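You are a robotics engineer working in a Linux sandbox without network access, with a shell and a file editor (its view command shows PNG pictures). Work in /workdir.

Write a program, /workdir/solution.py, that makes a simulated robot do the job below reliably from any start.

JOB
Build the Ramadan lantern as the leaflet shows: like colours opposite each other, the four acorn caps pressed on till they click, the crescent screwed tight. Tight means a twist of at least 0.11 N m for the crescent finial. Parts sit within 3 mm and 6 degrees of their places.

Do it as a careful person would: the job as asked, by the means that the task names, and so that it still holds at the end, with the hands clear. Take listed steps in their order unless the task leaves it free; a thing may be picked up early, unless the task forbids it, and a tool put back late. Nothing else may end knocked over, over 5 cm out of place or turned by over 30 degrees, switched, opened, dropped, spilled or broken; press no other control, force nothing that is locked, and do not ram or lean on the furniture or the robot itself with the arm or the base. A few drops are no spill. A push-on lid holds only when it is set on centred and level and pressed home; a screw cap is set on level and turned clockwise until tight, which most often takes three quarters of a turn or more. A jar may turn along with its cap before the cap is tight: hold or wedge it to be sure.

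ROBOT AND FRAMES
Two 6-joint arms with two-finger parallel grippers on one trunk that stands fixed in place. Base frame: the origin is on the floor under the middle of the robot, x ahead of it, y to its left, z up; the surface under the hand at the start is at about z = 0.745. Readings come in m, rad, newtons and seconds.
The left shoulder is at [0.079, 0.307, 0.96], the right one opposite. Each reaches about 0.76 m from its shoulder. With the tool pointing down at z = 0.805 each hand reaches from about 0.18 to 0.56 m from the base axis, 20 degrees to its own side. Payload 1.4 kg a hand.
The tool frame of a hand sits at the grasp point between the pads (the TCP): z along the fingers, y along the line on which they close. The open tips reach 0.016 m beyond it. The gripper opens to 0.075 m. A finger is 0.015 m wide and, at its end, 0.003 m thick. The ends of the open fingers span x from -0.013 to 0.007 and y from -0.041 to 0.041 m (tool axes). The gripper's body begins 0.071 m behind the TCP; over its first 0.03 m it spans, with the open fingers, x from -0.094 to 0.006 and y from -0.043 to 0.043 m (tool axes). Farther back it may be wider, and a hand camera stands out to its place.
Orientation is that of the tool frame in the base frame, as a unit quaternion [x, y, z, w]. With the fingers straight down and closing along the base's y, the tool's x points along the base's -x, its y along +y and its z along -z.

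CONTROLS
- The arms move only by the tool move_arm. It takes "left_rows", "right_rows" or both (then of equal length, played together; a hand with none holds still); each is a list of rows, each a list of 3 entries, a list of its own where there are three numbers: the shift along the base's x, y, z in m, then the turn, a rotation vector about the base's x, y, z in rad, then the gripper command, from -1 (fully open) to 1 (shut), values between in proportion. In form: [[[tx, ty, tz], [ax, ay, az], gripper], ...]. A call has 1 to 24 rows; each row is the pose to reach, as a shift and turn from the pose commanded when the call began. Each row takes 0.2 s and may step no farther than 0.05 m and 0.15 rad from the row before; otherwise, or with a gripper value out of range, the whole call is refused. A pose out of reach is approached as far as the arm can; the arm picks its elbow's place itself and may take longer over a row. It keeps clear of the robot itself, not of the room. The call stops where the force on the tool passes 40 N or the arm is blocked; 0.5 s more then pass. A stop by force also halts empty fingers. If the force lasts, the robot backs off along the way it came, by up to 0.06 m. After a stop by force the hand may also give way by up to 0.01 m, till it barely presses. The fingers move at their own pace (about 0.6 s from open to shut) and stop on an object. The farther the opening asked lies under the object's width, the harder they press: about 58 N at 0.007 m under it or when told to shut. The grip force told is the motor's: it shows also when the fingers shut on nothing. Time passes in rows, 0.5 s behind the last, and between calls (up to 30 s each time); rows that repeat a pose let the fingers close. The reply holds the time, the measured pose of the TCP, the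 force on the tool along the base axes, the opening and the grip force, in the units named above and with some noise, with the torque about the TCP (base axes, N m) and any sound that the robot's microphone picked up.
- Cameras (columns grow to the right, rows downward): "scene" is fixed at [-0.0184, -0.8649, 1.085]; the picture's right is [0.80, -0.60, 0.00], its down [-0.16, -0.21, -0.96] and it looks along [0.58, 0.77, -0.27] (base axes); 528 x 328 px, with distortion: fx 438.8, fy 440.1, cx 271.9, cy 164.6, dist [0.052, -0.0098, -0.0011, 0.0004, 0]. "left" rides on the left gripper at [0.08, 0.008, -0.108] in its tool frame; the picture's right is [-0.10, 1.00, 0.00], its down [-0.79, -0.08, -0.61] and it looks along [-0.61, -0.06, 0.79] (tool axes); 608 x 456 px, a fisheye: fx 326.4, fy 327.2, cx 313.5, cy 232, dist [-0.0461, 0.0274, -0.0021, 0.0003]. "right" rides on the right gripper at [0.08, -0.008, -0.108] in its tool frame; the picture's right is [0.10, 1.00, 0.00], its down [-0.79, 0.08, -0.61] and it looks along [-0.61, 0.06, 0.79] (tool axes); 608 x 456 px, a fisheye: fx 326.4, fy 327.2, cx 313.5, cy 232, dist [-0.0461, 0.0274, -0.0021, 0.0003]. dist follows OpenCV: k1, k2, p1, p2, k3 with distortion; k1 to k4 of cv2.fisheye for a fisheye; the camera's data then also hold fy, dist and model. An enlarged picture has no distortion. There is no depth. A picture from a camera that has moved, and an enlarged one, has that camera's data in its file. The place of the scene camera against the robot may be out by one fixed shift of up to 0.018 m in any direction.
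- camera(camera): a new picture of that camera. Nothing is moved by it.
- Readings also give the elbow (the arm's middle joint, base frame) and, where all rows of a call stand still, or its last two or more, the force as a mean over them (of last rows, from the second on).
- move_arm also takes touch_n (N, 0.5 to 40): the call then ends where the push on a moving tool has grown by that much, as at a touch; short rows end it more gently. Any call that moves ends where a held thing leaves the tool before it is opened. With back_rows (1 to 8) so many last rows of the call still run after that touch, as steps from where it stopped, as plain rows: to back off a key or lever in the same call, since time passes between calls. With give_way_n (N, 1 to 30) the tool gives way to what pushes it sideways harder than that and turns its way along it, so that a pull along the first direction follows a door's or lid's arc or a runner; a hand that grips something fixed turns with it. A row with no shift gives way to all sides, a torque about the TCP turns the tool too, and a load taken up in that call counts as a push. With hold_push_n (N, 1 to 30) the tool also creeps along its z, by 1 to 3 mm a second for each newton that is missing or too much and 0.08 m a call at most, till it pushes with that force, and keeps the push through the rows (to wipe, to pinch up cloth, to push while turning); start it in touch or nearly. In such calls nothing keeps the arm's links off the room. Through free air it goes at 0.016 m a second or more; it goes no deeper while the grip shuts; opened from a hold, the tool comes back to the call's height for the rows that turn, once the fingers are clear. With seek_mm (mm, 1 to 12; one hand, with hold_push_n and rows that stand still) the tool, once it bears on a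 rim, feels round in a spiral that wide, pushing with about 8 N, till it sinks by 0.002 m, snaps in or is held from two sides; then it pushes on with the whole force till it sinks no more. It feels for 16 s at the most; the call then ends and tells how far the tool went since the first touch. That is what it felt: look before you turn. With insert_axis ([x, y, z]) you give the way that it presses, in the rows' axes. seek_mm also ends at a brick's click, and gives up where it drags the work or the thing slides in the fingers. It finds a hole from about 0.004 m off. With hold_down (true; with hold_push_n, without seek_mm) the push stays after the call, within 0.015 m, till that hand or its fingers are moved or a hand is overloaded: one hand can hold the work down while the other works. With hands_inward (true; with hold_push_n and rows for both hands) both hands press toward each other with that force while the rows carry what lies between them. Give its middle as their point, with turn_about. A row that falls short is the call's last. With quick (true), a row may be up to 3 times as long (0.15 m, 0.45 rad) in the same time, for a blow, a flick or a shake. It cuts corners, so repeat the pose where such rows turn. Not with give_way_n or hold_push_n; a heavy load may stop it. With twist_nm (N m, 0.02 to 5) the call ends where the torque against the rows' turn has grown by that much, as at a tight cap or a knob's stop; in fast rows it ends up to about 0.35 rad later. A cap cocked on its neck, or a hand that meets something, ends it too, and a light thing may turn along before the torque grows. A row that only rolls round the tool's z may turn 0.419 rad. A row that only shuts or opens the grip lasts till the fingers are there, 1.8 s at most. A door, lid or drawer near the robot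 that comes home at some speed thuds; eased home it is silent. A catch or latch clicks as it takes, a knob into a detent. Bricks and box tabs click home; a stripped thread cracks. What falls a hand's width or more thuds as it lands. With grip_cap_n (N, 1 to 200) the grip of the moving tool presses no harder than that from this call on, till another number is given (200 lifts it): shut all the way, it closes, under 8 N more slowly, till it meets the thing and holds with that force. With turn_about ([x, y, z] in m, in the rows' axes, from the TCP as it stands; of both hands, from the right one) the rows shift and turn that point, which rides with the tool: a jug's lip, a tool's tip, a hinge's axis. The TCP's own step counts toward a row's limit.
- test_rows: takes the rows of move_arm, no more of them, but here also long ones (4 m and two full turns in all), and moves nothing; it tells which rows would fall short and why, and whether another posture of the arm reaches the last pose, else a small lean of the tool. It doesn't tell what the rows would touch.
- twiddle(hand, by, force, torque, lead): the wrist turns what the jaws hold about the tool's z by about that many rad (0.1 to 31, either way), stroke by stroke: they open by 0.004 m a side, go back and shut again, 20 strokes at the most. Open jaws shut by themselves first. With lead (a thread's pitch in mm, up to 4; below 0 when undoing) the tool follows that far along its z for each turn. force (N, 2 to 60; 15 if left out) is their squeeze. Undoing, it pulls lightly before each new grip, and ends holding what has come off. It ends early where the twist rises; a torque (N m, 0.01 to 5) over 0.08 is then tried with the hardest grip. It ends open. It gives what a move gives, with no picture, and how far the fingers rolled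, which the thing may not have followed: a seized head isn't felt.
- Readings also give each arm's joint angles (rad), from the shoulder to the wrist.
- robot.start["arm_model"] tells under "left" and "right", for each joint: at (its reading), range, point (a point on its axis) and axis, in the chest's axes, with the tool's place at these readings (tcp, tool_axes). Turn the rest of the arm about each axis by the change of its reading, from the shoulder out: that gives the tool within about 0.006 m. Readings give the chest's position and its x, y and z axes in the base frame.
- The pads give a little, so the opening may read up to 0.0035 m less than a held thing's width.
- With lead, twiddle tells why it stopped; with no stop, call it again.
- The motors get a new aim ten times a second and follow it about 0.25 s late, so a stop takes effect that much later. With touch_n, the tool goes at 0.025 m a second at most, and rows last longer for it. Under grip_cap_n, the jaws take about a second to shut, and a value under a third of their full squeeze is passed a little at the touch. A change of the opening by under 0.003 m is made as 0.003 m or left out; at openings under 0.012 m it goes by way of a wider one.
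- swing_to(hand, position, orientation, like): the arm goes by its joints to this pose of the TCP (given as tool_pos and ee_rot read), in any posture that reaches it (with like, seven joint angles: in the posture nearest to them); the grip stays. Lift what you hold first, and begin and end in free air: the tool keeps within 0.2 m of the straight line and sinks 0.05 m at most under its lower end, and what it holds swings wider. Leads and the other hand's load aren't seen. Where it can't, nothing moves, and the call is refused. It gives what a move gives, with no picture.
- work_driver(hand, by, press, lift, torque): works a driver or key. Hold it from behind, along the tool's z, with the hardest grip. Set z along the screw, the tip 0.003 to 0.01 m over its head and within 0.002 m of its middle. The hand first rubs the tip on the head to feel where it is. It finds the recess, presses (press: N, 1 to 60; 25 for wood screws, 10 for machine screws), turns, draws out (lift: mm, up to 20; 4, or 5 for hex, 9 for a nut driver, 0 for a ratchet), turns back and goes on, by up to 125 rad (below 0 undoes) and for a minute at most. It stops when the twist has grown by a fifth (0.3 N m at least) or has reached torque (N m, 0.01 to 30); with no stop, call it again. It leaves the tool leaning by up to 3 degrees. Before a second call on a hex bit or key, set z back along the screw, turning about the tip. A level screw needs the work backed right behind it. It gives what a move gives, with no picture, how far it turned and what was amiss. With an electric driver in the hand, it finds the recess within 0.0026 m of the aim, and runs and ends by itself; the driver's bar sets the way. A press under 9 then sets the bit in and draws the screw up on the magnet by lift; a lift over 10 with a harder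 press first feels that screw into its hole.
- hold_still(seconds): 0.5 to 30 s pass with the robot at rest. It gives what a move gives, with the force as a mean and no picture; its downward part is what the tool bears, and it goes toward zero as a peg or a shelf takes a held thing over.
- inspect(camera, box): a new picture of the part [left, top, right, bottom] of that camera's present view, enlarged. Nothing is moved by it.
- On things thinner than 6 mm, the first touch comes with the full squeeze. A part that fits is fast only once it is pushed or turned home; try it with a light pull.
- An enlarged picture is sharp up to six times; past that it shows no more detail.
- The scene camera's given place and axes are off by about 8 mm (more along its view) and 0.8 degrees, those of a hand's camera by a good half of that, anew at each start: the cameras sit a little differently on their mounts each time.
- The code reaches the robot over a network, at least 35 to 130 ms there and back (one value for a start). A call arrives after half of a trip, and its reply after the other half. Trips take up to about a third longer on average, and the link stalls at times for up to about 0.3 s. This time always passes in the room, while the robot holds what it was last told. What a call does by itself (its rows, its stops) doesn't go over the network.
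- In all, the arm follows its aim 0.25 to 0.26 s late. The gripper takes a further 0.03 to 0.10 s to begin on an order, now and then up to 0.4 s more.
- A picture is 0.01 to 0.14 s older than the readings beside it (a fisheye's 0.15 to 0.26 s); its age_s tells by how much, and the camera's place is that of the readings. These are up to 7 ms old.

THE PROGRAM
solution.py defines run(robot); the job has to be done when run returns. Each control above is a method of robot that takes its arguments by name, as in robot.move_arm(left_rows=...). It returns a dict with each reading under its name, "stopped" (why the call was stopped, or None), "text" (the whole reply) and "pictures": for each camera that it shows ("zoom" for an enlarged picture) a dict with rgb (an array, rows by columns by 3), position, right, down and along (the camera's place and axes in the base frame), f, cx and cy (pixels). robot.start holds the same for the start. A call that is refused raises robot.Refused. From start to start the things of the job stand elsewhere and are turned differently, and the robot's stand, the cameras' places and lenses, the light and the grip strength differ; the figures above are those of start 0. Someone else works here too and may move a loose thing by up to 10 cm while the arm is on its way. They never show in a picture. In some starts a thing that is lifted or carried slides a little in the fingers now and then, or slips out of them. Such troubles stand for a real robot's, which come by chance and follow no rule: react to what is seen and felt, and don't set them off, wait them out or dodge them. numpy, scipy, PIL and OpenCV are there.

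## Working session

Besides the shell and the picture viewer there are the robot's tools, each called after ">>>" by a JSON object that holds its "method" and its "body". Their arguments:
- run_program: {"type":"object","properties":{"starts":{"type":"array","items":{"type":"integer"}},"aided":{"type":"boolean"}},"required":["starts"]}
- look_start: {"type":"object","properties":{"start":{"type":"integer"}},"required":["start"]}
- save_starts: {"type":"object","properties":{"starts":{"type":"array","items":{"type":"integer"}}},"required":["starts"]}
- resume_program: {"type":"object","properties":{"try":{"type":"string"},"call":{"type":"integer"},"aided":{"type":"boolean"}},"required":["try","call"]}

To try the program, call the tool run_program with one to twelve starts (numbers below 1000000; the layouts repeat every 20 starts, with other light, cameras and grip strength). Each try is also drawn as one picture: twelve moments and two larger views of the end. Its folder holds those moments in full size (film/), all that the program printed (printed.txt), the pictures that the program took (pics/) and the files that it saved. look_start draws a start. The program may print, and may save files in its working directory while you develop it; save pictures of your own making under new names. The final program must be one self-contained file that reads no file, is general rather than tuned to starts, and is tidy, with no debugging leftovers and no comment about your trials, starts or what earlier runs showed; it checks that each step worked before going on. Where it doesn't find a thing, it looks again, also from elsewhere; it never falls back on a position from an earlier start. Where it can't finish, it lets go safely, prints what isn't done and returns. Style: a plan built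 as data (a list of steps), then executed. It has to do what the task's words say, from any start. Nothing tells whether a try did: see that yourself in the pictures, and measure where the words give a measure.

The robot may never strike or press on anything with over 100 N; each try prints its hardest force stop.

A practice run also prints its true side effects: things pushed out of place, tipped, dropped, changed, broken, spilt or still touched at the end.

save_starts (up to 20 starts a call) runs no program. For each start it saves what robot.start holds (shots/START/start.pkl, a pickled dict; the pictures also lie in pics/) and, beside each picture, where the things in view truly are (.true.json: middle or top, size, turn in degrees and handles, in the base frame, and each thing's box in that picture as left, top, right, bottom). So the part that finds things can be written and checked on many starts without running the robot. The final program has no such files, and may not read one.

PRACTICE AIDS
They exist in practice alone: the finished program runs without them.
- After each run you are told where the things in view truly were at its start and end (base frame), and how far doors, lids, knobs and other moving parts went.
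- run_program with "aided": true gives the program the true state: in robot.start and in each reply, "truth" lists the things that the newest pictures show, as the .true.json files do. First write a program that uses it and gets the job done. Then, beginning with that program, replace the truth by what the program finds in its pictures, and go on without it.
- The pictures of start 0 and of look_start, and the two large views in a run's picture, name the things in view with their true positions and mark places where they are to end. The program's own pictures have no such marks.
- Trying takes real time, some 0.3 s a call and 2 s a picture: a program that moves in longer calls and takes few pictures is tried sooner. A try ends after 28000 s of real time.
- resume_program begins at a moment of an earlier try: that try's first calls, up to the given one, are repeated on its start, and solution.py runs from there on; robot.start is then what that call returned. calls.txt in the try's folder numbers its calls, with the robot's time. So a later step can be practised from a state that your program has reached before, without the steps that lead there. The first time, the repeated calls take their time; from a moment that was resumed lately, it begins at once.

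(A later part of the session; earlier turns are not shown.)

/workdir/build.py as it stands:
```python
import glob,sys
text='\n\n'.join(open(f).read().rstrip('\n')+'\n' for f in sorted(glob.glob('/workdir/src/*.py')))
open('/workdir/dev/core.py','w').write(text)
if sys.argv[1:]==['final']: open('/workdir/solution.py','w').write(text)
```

>>> {"method": "run_program", "body": {"starts": [6,34,25,36,23,39,33]}}

```text
start 6: the program ran to its end; ended at 3120 s after 1294 calls; force stops 0; side effects: none; picture: runs/045_start6/film.png
truly, at the start (base frame, m): brass lantern base middle [0.413, 0.035, 0.805], turned -65.0 degrees; grooved pillar middle [0.349, 0.207, 0.797], turned -90.0 degrees; grooved pillar middle [0.413, 0.207, 0.797], turned -90.0 degrees; grooved pillar middle [0.477, 0.207, 0.797], turned -90.0 degrees; grooved pillar middle [0.541, 0.207, 0.797], turned -90.0 degrees; red glass pane middle [0.385, 0.407, 0.794], turned -90.0 degrees; green glass pane middle [0.385, 0.302, 0.794], turned -90.0 degrees; green glass pane middle [0.505, 0.407, 0.794], turned -90.0 degrees; red glass pane middle [0.505, 0.302, 0.794], turned -90.0 degrees; candle holder middle [0.323, -0.32, 0.759], turned 7.0 degrees; battery candle middle [0.504, -0.405, 0.781], turned -178.0 degrees; lantern top plate middle [0.439, -0.204, 0.758], turned -4.0 degrees; lantern dome middle [0.43, -0.319, 0.786], turned -160.0 degrees; acorn cap middle [0.529, -0.205, 0.757], turned -77.0 degrees; acorn cap middle [0.558, -0.275, 0.757], turned -128.0 degrees; acorn cap middle [0.565, -0.349, 0.757], turned 3.0 degrees
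truly, at the end (base frame, m): brass lantern base middle [0.346, 0.024, 0.805], turned -9.0 degrees; grooved pillar middle [0.392, 0.058, 0.804], turned -99.0 degrees; grooved pillar middle [0.38, -0.021, 0.804], turned -99.0 degrees; grooved pillar middle [0.313, 0.071, 0.804], turned -99.0 degrees; grooved pillar middle [0.3, -0.009, 0.804], turned 171.0 degrees; green glass pane middle [0.34, -0.015, 0.806], turned 171.0 degrees; green glass pane middle [0.353, 0.064, 0.806], turned 170.0 degrees; red glass pane middle [0.307, 0.03, 0.806], turned 81.0 degrees; lantern top plate middle [0.346, 0.024, 0.86], turned -100.0 degrees; lantern dome middle [0.346, 0.025, 0.896], turned -102.0 degrees; acorn cap middle [0.379, -0.021, 0.865], turned -79.0 degrees; acorn cap middle [0.3, -0.009, 0.865], turned -128.0 degrees; acorn cap middle [0.313, 0.07, 0.865], turned -41.0 degrees; acorn cap middle [0.392, 0.058, 0.865], turned -130.0 degrees; crescent finial middle [0.346, 0.025, 0.948], turned 78.0 degrees; fittings tray middle [0.434, -0.281, 0.751], turned -83.0 degrees
While trying to set the dome into the collar: staged
While trying to set the dome into the collar: the dome does not go in
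While trying to set the dome into the collar: the dome does not go in
done

start 34: the program ran to its end; ended at 2742 s after 1156 calls; force stops 0; side effects: none; picture: runs/045_start34/film.png
truly, at the start (base frame, m): brass lantern base middle [0.424, 0.096, 0.805], turned -91.0 degrees; grooved pillar middle [0.299, 0.257, 0.797], turned -90.0 degrees; grooved pillar middle [0.363, 0.257, 0.797], turned -90.0 degrees; grooved pillar middle [0.427, 0.257, 0.797], turned -90.0 degrees; grooved pillar middle [0.491, 0.257, 0.797], turned -90.0 degrees; red glass pane middle [0.335, 0.457, 0.794], turned -90.0 degrees; green glass pane middle [0.335, 0.352, 0.794], turned -90.0 degrees; green glass pane middle [0.455, 0.457, 0.794], turned -90.0 degrees; red glass pane middle [0.455, 0.352, 0.794], turned -90.0 degrees; candle holder middle [0.342, -0.119, 0.759], turned 35.0 degrees; battery candle middle [0.337, -0.184, 0.781], turned -53.0 degrees; lantern top plate middle [0.45, -0.114, 0.758], turned 178.0 degrees; lantern dome middle [0.46, -0.248, 0.786], turned -88.0 degrees; acorn cap middle [0.399, -0.234, 0.757], turned 44.0 degrees; acorn cap middle [0.414, -0.309, 0.757], turned -107.0 degrees; acorn cap middle [0.561, -0.329, 0.752], turned 1.0 degrees
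truly, at the end (base frame, m): brass lantern base middle [0.363, 0.038, 0.805], turned -89.0 degrees; grooved pillar middle [0.322, 0.078, 0.804], turned 1.0 degrees; grooved pillar middle [0.403, 0.079, 0.804], turned -89.0 degrees; grooved pillar middle [0.404, -0.002, 0.804], turned -92.0 degrees; grooved pillar middle [0.323, -0.002, 0.804], turned -180.0 degrees; red glass pane middle [0.403, 0.038, 0.806], turned 91.0 degrees; green glass pane middle [0.363, -0.001, 0.806], turned -179.0 degrees; green glass pane middle [0.363, 0.078, 0.806], turned -180.0 degrees; red glass pane middle [0.323, 0.038, 0.806], turned 91.0 degrees; lantern top plate middle [0.363, 0.038, 0.86], turned -90.0 degrees; lantern dome middle [0.363, 0.038, 0.896], turned -2.0 degrees; acorn cap middle [0.404, -0.002, 0.865], turned -78.0 degrees; acorn cap middle [0.403, 0.078, 0.865], turned -115.0 degrees; acorn cap middle [0.323, 0.077, 0.865], turned -138.0 degrees; acorn cap middle [0.324, -0.003, 0.865], turned -122.0 degrees; crescent finial middle [0.363, 0.038, 0.948], turned 177.0 degrees
While trying to press acorn cap 3 onto its rod: the fingers missed the acorn cap
While trying to set the dome into the collar: staged
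done

start 25: the program ran to its end; ended at 2785 s after 1177 calls; force stops 0; side effects: none; picture: runs/045_start25/film.png
truly, at the start (base frame, m): brass lantern base middle [0.454, -0.094, 0.805], turned -100.0 degrees; grooved pillar middle [0.357, 0.119, 0.797], turned -91.0 degrees; grooved pillar middle [0.421, 0.118, 0.797], turned -91.0 degrees; grooved pillar middle [0.485, 0.117, 0.797], turned -91.0 degrees; grooved pillar middle [0.549, 0.116, 0.797], turned -91.0 degrees; red glass pane middle [0.397, 0.318, 0.794], turned -91.0 degrees; green glass pane middle [0.395, 0.213, 0.794], turned -91.0 degrees; green glass pane middle [0.517, 0.316, 0.794], turned -91.0 degrees; red glass pane middle [0.515, 0.211, 0.794], turned -91.0 degrees; candle holder middle [0.351, -0.267, 0.759], turned -86.0 degrees; battery candle middle [0.382, -0.351, 0.781], turned -41.0 degrees; lantern top plate middle [0.487, -0.287, 0.758], turned -86.0 degrees; lantern dome middle [0.516, -0.4, 0.786], turned -86.0 degrees; acorn cap middle [0.437, -0.368, 0.757], turned 127.0 degrees; acorn cap middle [0.385, -0.414, 0.757], turned -155.0 degrees; acorn cap middle [0.331, -0.472, 0.757], turned 11.0 degrees
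truly, at the end (base frame, m): brass lantern base middle [0.373, -0.009, 0.805], turned -87.0 degrees; grooved pillar middle [0.411, 0.033, 0.804], turned -87.0 degrees; grooved pillar middle [0.416, -0.047, 0.804], turned -177.0 degrees; grooved pillar middle [0.331, 0.029, 0.804], turned -177.0 degrees; grooved pillar middle [0.335, -0.051, 0.804], turned -177.0 degrees; red glass pane middle [0.413, -0.007, 0.806], turned 93.0 degrees; green glass pane middle [0.375, -0.049, 0.806], turned 3.0 degrees; green glass pane middle [0.371, 0.031, 0.806], turned -177.0 degrees; red glass pane middle [0.333, -0.011, 0.806], turned -87.0 degrees; lantern top plate middle [0.373, -0.009, 0.86], turned -88.0 degrees; lantern dome middle [0.373, -0.009, 0.896], turned -89.0 degrees; acorn cap middle [0.416, -0.047, 0.865], turned -120.0 degrees; acorn cap middle [0.411, 0.033, 0.865], turned -64.0 degrees; acorn cap middle [0.331, 0.028, 0.865], turned -84.0 degrees; acorn cap middle [0.336, -0.052, 0.865], turned -82.0 degrees; crescent finial middle [0.373, -0.009, 0.948], turned 113.0 degrees
While trying to press acorn cap 3 onto its rod: the acorn cap is not where it was
While trying to set the dome into the collar: staged
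done

start 36: the program ran to its end; ended at 2854 s after 1177 calls; force stops 0; side effects: none; picture: runs/045_start36/film.png
truly, at the start (base frame, m): brass lantern base middle [0.437, 0.086, 0.805], turned -92.0 degrees; grooved pillar middle [0.299, 0.257, 0.797], turned -90.0 degrees; grooved pillar middle [0.363, 0.257, 0.797], turned -90.0 degrees; grooved pillar middle [0.427, 0.257, 0.797], turned -90.0 degrees; grooved pillar middle [0.491, 0.257, 0.797], turned -90.0 degrees; red glass pane middle [0.335, 0.457, 0.794], turned -90.0 degrees; green glass pane middle [0.335, 0.352, 0.794], turned -90.0 degrees; green glass pane middle [0.455, 0.457, 0.794], turned -90.0 degrees; red glass pane middle [0.455, 0.352, 0.794], turned -90.0 degrees; candle holder middle [0.288, -0.132, 0.759], turned -83.0 degrees; battery candle middle [0.379, -0.262, 0.781], turned -94.0 degrees; lantern top plate middle [0.417, -0.139, 0.758], turned 93.0 degrees; lantern dome middle [0.384, -0.323, 0.786], turned -84.0 degrees; acorn cap middle [0.483, -0.303, 0.757], turned -138.0 degrees; acorn cap middle [0.469, -0.251, 0.757], turned 18.0 degrees; acorn cap middle [0.523, -0.285, 0.757], turned -38.0 degrees
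truly, at the end (base frame, m): brass lantern base middle [0.365, 0.031, 0.805], turned -97.0 degrees; grooved pillar middle [0.33, 0.076, 0.804], turned -97.0 degrees; grooved pillar middle [0.41, 0.067, 0.804], turned -97.0 degrees; grooved pillar middle [0.4, -0.013, 0.804], turned -97.0 degrees; grooved pillar middle [0.32, -0.003, 0.804], turned -97.0 degrees; red glass pane middle [0.405, 0.027, 0.806], turned 83.0 degrees; green glass pane middle [0.36, -0.008, 0.806], turned 173.0 degrees; green glass pane middle [0.37, 0.072, 0.806], turned 173.0 degrees; red glass pane middle [0.325, 0.037, 0.806], turned 83.0 degrees; lantern top plate middle [0.365, 0.031, 0.86], turned 82.0 degrees; lantern dome middle [0.365, 0.031, 0.896], turned -9.0 degrees; acorn cap middle [0.41, 0.066, 0.865], turned 34.0 degrees; acorn cap middle [0.33, 0.076, 0.865], turned -45.0 degrees; acorn cap middle [0.321, -0.004, 0.865], turned -62.0 degrees; acorn cap middle [0.4, -0.013, 0.865], turned -128.0 degrees; crescent finial middle [0.365, 0.031, 0.948], turned 169.0 degrees
While trying to set the dome into the collar: the fingers missed the dome
While trying to set the dome into the collar: staged
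done

start 23: the program ran to its end; ended at 2472 s after 1058 calls; force stops 0; side effects: none; picture: runs/045_start23/film.png
truly, at the start (base frame, m): brass lantern base middle [0.403, -0.068, 0.805], turned -97.0 degrees; grooved pillar middle [0.297, 0.123, 0.797], turned -92.0 degrees; grooved pillar middle [0.361, 0.121, 0.797], turned -92.0 degrees; grooved pillar middle [0.425, 0.119, 0.797], turned -92.0 degrees; grooved pillar middle [0.489, 0.117, 0.797], turned -92.0 degrees; red glass pane middle [0.339, 0.322, 0.794], turned -92.0 degrees; green glass pane middle [0.336, 0.217, 0.794], turned -92.0 degrees; green glass pane middle [0.459, 0.318, 0.794], turned -92.0 degrees; red glass pane middle [0.456, 0.213, 0.794], turned -92.0 degrees; candle holder middle [0.347, -0.261, 0.759], turned 45.0 degrees; battery candle middle [0.397, -0.401, 0.781], turned -75.0 degrees; lantern top plate middle [0.445, -0.293, 0.758], turned -90.0 degrees; lantern dome middle [0.467, -0.46, 0.786], turned 28.0 degrees; acorn cap middle [0.295, -0.381, 0.757], turned 44.0 degrees; acorn cap middle [0.565, -0.405, 0.752], turned -8.0 degrees; acorn cap middle [0.308, -0.316, 0.757], turned -94.0 degrees
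truly, at the end (base frame, m): brass lantern base middle [0.342, 0.005, 0.805], turned -92.0 degrees; grooved pillar middle [0.381, -0.036, 0.804], turned -2.0 degrees; grooved pillar middle [0.384, 0.044, 0.804], turned -3.0 degrees; grooved pillar middle [0.303, 0.047, 0.804], turned -92.0 degrees; grooved pillar middle [0.3, -0.033, 0.804], turned 178.0 degrees; green glass pane middle [0.341, -0.034, 0.806], turned -2.0 degrees; green glass pane middle [0.343, 0.046, 0.806], turned 178.0 degrees; red glass pane middle [0.302, 0.007, 0.806], turned -92.0 degrees; lantern top plate middle [0.342, 0.005, 0.86], turned -3.0 degrees; lantern dome middle [0.342, 0.005, 0.896], turned 85.0 degrees; acorn cap middle [0.38, -0.036, 0.865], turned -90.0 degrees; acorn cap middle [0.3, -0.033, 0.865], turned -71.0 degrees; acorn cap middle [0.303, 0.047, 0.865], turned -163.0 degrees; acorn cap middle [0.383, 0.044, 0.865], turned -28.0 degrees; crescent finial middle [0.342, 0.005, 0.948], turned 174.0 degrees; fittings tray middle [0.395, -0.363, 0.751], turned -90.0 degrees
While trying to set the dome into the collar: staged
While trying to set the dome into the collar: the right arm was stopped: stopped in row 8 (right hand): the held thing left the tool; the commanded pose is now the measured one
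done

start 39: the program ran to its end; ended at 3036 s after 1253 calls; force stops 0; side effects: none; picture: runs/045_start39/film.png
truly, at the start (base frame, m): brass lantern base middle [0.444, 0.152, 0.805], turned -83.0 degrees; grooved pillar middle [0.351, 0.317, 0.797], turned -90.0 degrees; grooved pillar middle [0.415, 0.318, 0.797], turned -90.0 degrees; grooved pillar middle [0.479, 0.318, 0.797], turned -90.0 degrees; grooved pillar middle [0.543, 0.318, 0.797], turned -90.0 degrees; red glass pane middle [0.386, 0.518, 0.794], turned -90.0 degrees; green glass pane middle [0.387, 0.413, 0.794], turned -90.0 degrees; green glass pane middle [0.506, 0.518, 0.794], turned -90.0 degrees; red glass pane middle [0.507, 0.413, 0.794], turned -90.0 degrees; candle holder middle [0.381, -0.112, 0.759], turned -173.0 degrees; battery candle middle [0.364, -0.194, 0.781], turned 87.0 degrees; lantern top plate middle [0.489, -0.112, 0.758], turned -87.0 degrees; lantern dome middle [0.515, -0.226, 0.786], turned -87.0 degrees; acorn cap middle [0.443, -0.26, 0.757], turned -170.0 degrees; acorn cap middle [0.332, -0.27, 0.757], turned 142.0 degrees; acorn cap middle [0.45, -0.296, 0.757], turned -72.0 degrees
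truly, at the end (base frame, m): brass lantern base middle [0.354, 0.051, 0.805], turned -84.0 degrees; grooved pillar middle [0.398, 0.016, 0.804], turned -174.0 degrees; grooved pillar middle [0.309, 0.087, 0.804], turned -84.0 degrees; grooved pillar middle [0.318, 0.007, 0.804], turned -174.0 degrees; green glass pane middle [0.358, 0.012, 0.806], turned -174.0 degrees; red glass pane middle [0.314, 0.047, 0.806], turned 96.0 degrees; lantern top plate middle [0.354, 0.051, 0.86], turned 5.0 degrees; lantern dome middle [0.354, 0.051, 0.897], turned 4.0 degrees; acorn cap middle [0.31, 0.087, 0.865], turned -11.0 degrees; acorn cap middle [0.389, 0.095, 0.865], turned -90.0 degrees; acorn cap middle [0.318, 0.007, 0.865], turned -110.0 degrees; acorn cap middle [0.398, 0.016, 0.865], turned -80.0 degrees; crescent finial middle [0.354, 0.051, 0.948], turned -177.0 degrees; pane tray middle [0.446, 0.428, 0.758], turned -90.0 degrees; fittings tray middle [0.443, -0.185, 0.751], turned -87.0 degrees
While trying to set the dome into the collar: staged
While trying to set the dome into the collar: the fingers missed the dome
While trying to set the dome into the collar: the dome has moved
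done

start 33: the program ran to its end; ended at 3327 s after 1374 calls; force stops 0; side effects: none; picture: runs/045_start33/film.png
truly, at the start (base frame, m): brass lantern base middle [0.4, 0.106, 0.805], turned -94.0 degrees; grooved pillar middle [0.302, 0.305, 0.797], turned -89.0 degrees; grooved pillar middle [0.366, 0.307, 0.797], turned -89.0 degrees; grooved pillar middle [0.43, 0.308, 0.797], turned -89.0 degrees; grooved pillar middle [0.494, 0.309, 0.797], turned -89.0 degrees; red glass pane middle [0.333, 0.506, 0.794], turned -89.0 degrees; green glass pane middle [0.336, 0.401, 0.794], turned -89.0 degrees; green glass pane middle [0.453, 0.509, 0.794], turned -89.0 degrees; red glass pane middle [0.456, 0.404, 0.794], turned -89.0 degrees; candle holder middle [0.305, -0.056, 0.759], turned -89.0 degrees; battery candle middle [0.336, -0.158, 0.781], turned 146.0 degrees; lantern top plate middle [0.468, -0.087, 0.758], turned -179.0 degrees; lantern dome middle [0.464, -0.197, 0.786], turned -89.0 degrees; acorn cap middle [0.272, -0.266, 0.757], turned 4.0 degrees; acorn cap middle [0.403, -0.183, 0.757], turned 78.0 degrees; acorn cap middle [0.465, -0.268, 0.757], turned -48.0 degrees
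truly, at the end (base frame, m): brass lantern base middle [0.379, 0.086, 0.805], turned -91.0 degrees; grooved pillar middle [0.34, 0.127, 0.804], turned -91.0 degrees; grooved pillar middle [0.419, 0.126, 0.804], turned -92.0 degrees; grooved pillar middle [0.417, 0.045, 0.804], turned -92.0 degrees; grooved pillar middle [0.337, 0.047, 0.804], turned -92.0 degrees; red glass pane middle [0.418, 0.085, 0.806], turned 89.0 degrees; green glass pane middle [0.378, 0.046, 0.806], turned 179.0 degrees; green glass pane middle [0.379, 0.126, 0.806], turned 179.0 degrees; red glass pane middle [0.338, 0.087, 0.806], turned 88.0 degrees; lantern top plate middle [0.379, 0.086, 0.86], turned -93.0 degrees; lantern dome middle [0.379, 0.086, 0.896], turned -4.0 degrees; acorn cap middle [0.34, 0.127, 0.865], turned 87.0 degrees; acorn cap middle [0.42, 0.125, 0.865], turned -84.0 degrees; acorn cap middle [0.418, 0.045, 0.865], turned -90.0 degrees; acorn cap middle [0.338, 0.047, 0.865], turned -76.0 degrees; crescent finial middle [0.379, 0.086, 0.948], turned 174.0 degrees
While trying to press acorn cap 2 onto its rod: something is in the fingers' way
While trying to set the dome into the collar: the fingers missed the dome
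While trying to set the dome into the collar: the fingers missed the dome
While trying to set the dome into the collar: the fingers missed the dome
While trying to set the dome into the collar: staged
done
```

```bash
cd /workdir && export OMP_NUM_THREADS=1 OPENBLAS_NUM_THREADS=1 && cp dev/final_043.py solution.py; for s in 6 34 25 36 23 39 33; do echo "== $s"; sed -n '/SAID.*staged/,/STEP 18/p' runs/045_start$s/log.txt | grep -E "> grasp|> carry|SAID|check_seat" | sed -E 's/^ *[0-9.]+ +//; s/SAID While trying to set the dome into the collar//; s/ room.*//; s/ at \[.*\]//; s/ cost.*//' | cut -c1-70 | tr '\n' ';'; echo; done; sed -n '/SAID.*staged/,/does not go in/p' runs/045_start6/log.txt | tail -32 | cut -c1-150 | head -22
```

```text
== 6
: staged;> carry tilt -20 head 90;> grasp dome right tilt -36 head 90;> carry tilt 56 head 77;: the dome does not go in;> carry tilt 56 head 74;: the dome does not go in;> carry tilt -44 head 91;> grasp dome right tilt -46 head 87;> carry tilt 54 head 80;fit217 check_seat dome q0.66 n232 s2.7 [-1.2, 0.2, 0.4, 0.2, -0.2, -0.;
== 34
: staged;> carry tilt -20 head -90;> grasp dome right tilt -41 head -89;> carry tilt 59 head 91;fit198 check_seat dome q0.63 n234 s2.0 [-0.6, 0.3, 0.5, -0.2, -0.3, 0.;
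== 25
: staged;> carry tilt -20 head 90;> grasp dome right tilt 47 head -98;> carry tilt 20 head 90;> grasp dome right tilt -40 head -90;> carry tilt 60 head 3;fit202 check_seat dome q0.61 n235 s1.7 [0.3, -0.3, 0.7, 0.2, -0.1, -0.;
== 36
: staged;> carry tilt -20 head -60;> grasp dome right tilt 32 head 110;> carry tilt 20 head 119;> grasp dome right tilt -29 head -59;> carry tilt 70 head 82;fit201 check_seat dome q0.74 n239 s1.1 [-0.2, 0.0, 0.0, 0.2, -0.2, -0.;
== 23
: staged;: the right arm was stopped: stopped in row 8 (right hand): the held t;> grasp dome right tilt 30 head 29;> carry tilt 29 head 89;fit191 check_seat dome q0.71 n198 s2.4 [-1.0, -0.0, 0.6, 0.2, -0.0, 0.;
== 39
: staged;> carry tilt -20 head -90;> grasp dome right tilt 47 head 89;: the fingers missed the dome;> grasp dome right tilt 28 head 80;> carry tilt 0 head 90;> grasp dome right tilt -39 head -91;: the dome has moved;> grasp dome right tilt -34 head -91;> carry tilt 65 head 96;fit213 check_seat dome q0.66 n233 s2.4 [-0.6, -0.3, 0.7, 0.1, -0.3, -1;
== 33
: staged;> carry tilt -20 head -60;> grasp dome right tilt 29 head 79;> carry tilt -1 head -32;> grasp dome right tilt -35 head 151;> carry tilt 65 head 88;fit205 check_seat dome q0.63 n234 s2.2 [0.1, 0.4, 0.7, 0.3, -0.2, -1.3;
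1779.2      reach_down  n12 off [0.2, 1.0, 0.5, -0.4, 0.3, 0.0] z 46.3 F [-4.6, -2.6, 0.7] w 70.6  
1780.3      set_gap     n2  off [0.9, 1.2, 0.8, -0.2, 0.1, 0.1] z 46.6 F [-0.6, -0.3, 0.7] w 57.3  
1782.7      withdraw    n9  off [0.5, 1.8, -1.8, 0.2, 0.1, 0.2] z 88.1 F [0.9, -0.4, 1.1] w 57.3  
1782.7    fit199 check_hold dome q0.60 n272 s3.2 [-12.2, -1.5, 9.4, -1.9, -8.6, -1.9] FAR 0.34 0.58 0.58 0.60 0.49
1788.3  > carry tilt 56 head 77 room 0.76
1788.3    fit200 check_hold dome q0.53 n272 s1.2 [-0.0, -0.0, 0.3, -0.3, 0.2, -0.3] 0.53 0.54 0.52 0.44 0.47
1788.3    fit201 sight_lantern lantern q0.67 n722 s2.8 [-0.8, 0.8, 0.9, -0.2, -0.0, 0.6] 0.67 0.68
1794.1      settle      n12 off [-0.2, -0.3, -1.8, -0.6, -0.0, -0.5] z 137.4 F [-2.6, -2.2, -1.8] w 57.3  W 1.24
1794.1    fit202 check_hold dome q0.58 n272 s2.3 [-0.0, 1.1, 0.1, -2.9, 0.0, -1.9] FAR 0.52 0.58 0.58 0.43 0.44
1794.1    fit203 sight_lantern lantern q0.63 n695 s2.8 [0.2, -0.5, 1.1, -0.0, 0.1, -0.1] 0.63 0.63
1799.4      settle      n10 off [0.2, -0.4, -1.4, -0.2, 0.1, -0.0] z 137.9 F [-0.1, -0.3, -0.1] w 57.3  W 1.14
1802.0      feel_down   n10 off [2.5, 1.4, 5.4, 0.4, -1.0, 0.4] z 137.2 F [-3.3, -1.2, 1.9] w 57.3  
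1806.8      feel_down   n21 off [0.3, 5.0, 5.0, 1.1, -1.4, 0.7] z 136.8 F [-2.5, -3.4, 0.4] w 57.3  
1809.5      feel_down   n11 off [-1.8, -0.0, -1.2, -0.3, 0.2, -0.0] z 138.1 F [0.3, -1.0, -0.2] w 57.3  
1812.1      feel_down   n10 off [0.3, 3.3, 5.3, 0.7, -0.9, 0.7] z 137.1 F [-1.7, -3.2, 3.6] w 57.3  
1816.9      feel_down   n21 off [1.1, 2.8, 5.4, 0.6, -1.1, 0.6] z 137.2 F [1.3, 0.5, 1.9] w 57.3  
1819.8      feel_down   n12 off [0.8, -0.9, -1.7, -0.3, -0.4, -0.1] z 137.6 F [-0.1, 1.2, -2.5] w 57.3  
1822.4      feel_down   n10 off [1.7, 2.2, 5.5, 0.4, -1.1, 0.4] z 137.3 F [1.4, 0.1, 2.0] w 57.3  
1827.1      feel_down   n21 off [0.2, 4.7, 5.3, 0.8, -1.2, 0.7] z 137.1 F [1.9, 0.3, 1.8] w 57.3  
1830.1      feel_down   n12 off [2.3, -2.0, -1.2, -0.1, -0.3, -0.4] z 138.1 F [1.6, 1.0, -2.3] w 57.3  
1832.6      feel_down   n10 off [1.2, 2.1, 5.6, 0.3, -1.0, 0.3] z 137.4 F [-1.1, -1.6, 3.9] w 57.3  
1837.4      feel_down   n21 off [3.4, 2.4, 5.6, 0.6, -1.4, 0.3] z 137.4 F [-0.7, -0.4, -0.2] w 57.3  
```

```bash
cd /workdir && export OMP_NUM_THREADS=1 OPENBLAS_NUM_THREADS=1 && ls -l --time-style=full-iso runs/045_start{6,33}/{solution.py,printed.txt,log.txt} | awk '{print $6,$7,$9}'; python3 build.py final && cp solution.py dev/final_046.py && diff dev/final_043.py solution.py; python3 -m pyflakes solution.py 2>/dev/null | head; grep -nE "open\(|pickle|sys\.path|/workdir|truth" solution.py; head -24 solution.py; cd /tmp && python3 -c "
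import importlib.util as u
s=u.spec_from_file_location('s','/workdir/solution.py');m=u.module_from_spec(s);import sys;sys.modules['s']=m;s.loader.exec_module(m);print(len(m.PLAN),'steps')"
```

```text
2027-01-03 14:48:31.730860451 runs/045_start33/log.txt
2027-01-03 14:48:31.730860451 runs/045_start33/printed.txt
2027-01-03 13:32:07.323550253 runs/045_start33/solution.py
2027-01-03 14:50:03.354866840 runs/045_start6/log.txt
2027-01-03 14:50:03.354866840 runs/045_start6/printed.txt
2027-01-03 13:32:24.422067994 runs/045_start6/solution.py
788c788,791
<         """The hand with what it holds."""
---
>         """The hand with what it holds. A part that it has caught may stick out to any side."""
>         if self.caught:
>             reach = self.held.kind.size / MM
>             return gripper_shape(self.width).slab(ring(reach, 8), -reach, reach)
792a796,800
>     @property
>     def caught(self):
>         """Whether the held part has slipped, and the fingers have shut on some other place of it."""
>         return bool(self.held) and not self.grip.closed_on(self.width)
> 
1218a1227,1230
>     def size(self):
>         return np.ptp(self.shape.corners, axis=0).max()
> 
>     @cached_property
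1278,1279c1290,1293
< DOME = part("dome", BRASS, dome_shape(), 90, 1, 40, [UPRIGHT],
<             grips((0, 0, 10), 58, 10, range(-20, 41, 10)), 0.8)
---
> NOSE_DOWN = turn(X, 125 * DEG) @ turn(Z, np.arange(0, 90, 22.5) * DEG)
> DOME = part("dome", BRASS, dome_shape(), 90, 1, 40, [UPRIGHT, PROPPED, *NOSE_DOWN],
>             grips((0, 0, 10), 58, 10, range(-20, 41, 10)) + grips((0, 0, 10), 58, 10, range(50, 76, 5), best=60, cost=0.6)
>             + grips((0, 0, 10), 58, 6, (-100, -80, -60, 90, 110, 130), best=20, cost=1), 0.8)
1745c1759
<         middle, size = kind.middle(pose), np.ptp(kind.shape.corners, axis=0).max()
---
>         middle, size = kind.middle(pose), kind.size
1759c1773,1775
<         return max((fit_resting(picture, kind, guess, others, 1 + 6 // len(guesses)) for guess in guesses), key=Fit.merit)
---
>         usual = np.array([not kind.rests_oddly(guess) for guess in guesses])
>         tries = 1 + usual * (6 // usual.sum())
>         return max((fit_resting(picture, kind, guess, others, count) for guess, count in zip(guesses, tries)), key=Fit.merit)
1853c1869
<         radius = np.ptp(thing.kind.shape.corners, axis=0).max() / 2
---
>         radius = thing.kind.size / 2
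2058,2061c2074,2079
<         tool = self.carry(arm, poses, lifts(PICK_HEIGHT), PICK_HEIGHT) @ inverse(arm.held.pose)
<         arm.settle(shift(z=26 * MM) @ tool, 1.5 * MM)
<         for height in (12, -2):
<             arm.glide(shift(z=height * MM) @ tool, 2 * MM, 5, LIGHT_PUSH)
---
>         doubt = arm.held.kind.size if arm.caught else 0.0   # it may hang lower by so much
>         tool = self.carry(arm, poses, lifts(PICK_HEIGHT + doubt), PICK_HEIGHT + doubt) @ inverse(arm.held.pose)
>         heights = np.arange(-2 * MM, 27 * MM + doubt, 14 * MM)[::-1]
>         arm.settle(shift(z=heights[0]) @ tool, 1.5 * MM)
>         for height in heights[1:]:
>             arm.glide(shift(z=height) @ tool, 2 * MM, 5, LIGHT_PUSH)
2200a2219,2222
>             if arm.caught:
>                 dropped = True
>                 arm.travel(rise(arm, arm.goal, arm.held.kind.size), 0.5)
>                 self.set_aside(arm)
"""Builds the Ramadan lantern with both arms, guided by the hand cameras.

The job is the list PLAN at the end of this file. Poses are 4 x 4 matrices in metres; the sizes of
the parts and of the gripper are written in millimetres. A part's frame has its origin in the middle
of its underside and z upward, as the part sits in the finished lantern.
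"""
import itertools
from collections import Counter
from contextlib import contextmanager, suppress
from dataclasses import dataclass, field, replace
from functools import cached_property

import cv2
import numpy as np
from scipy import ndimage
from scipy.optimize import least_squares
from scipy.spatial import ConvexHull, cKDTree
from scipy.spatial.transform import Rotation

MM = 1e-3
DEG = np.pi / 180
TABLE_Z = 0.745
X, Y, Z = range(3)

19 steps
```

```bash
cd /workdir; cmp solution.py dev/final_046.py
```

```text
(no output)
```

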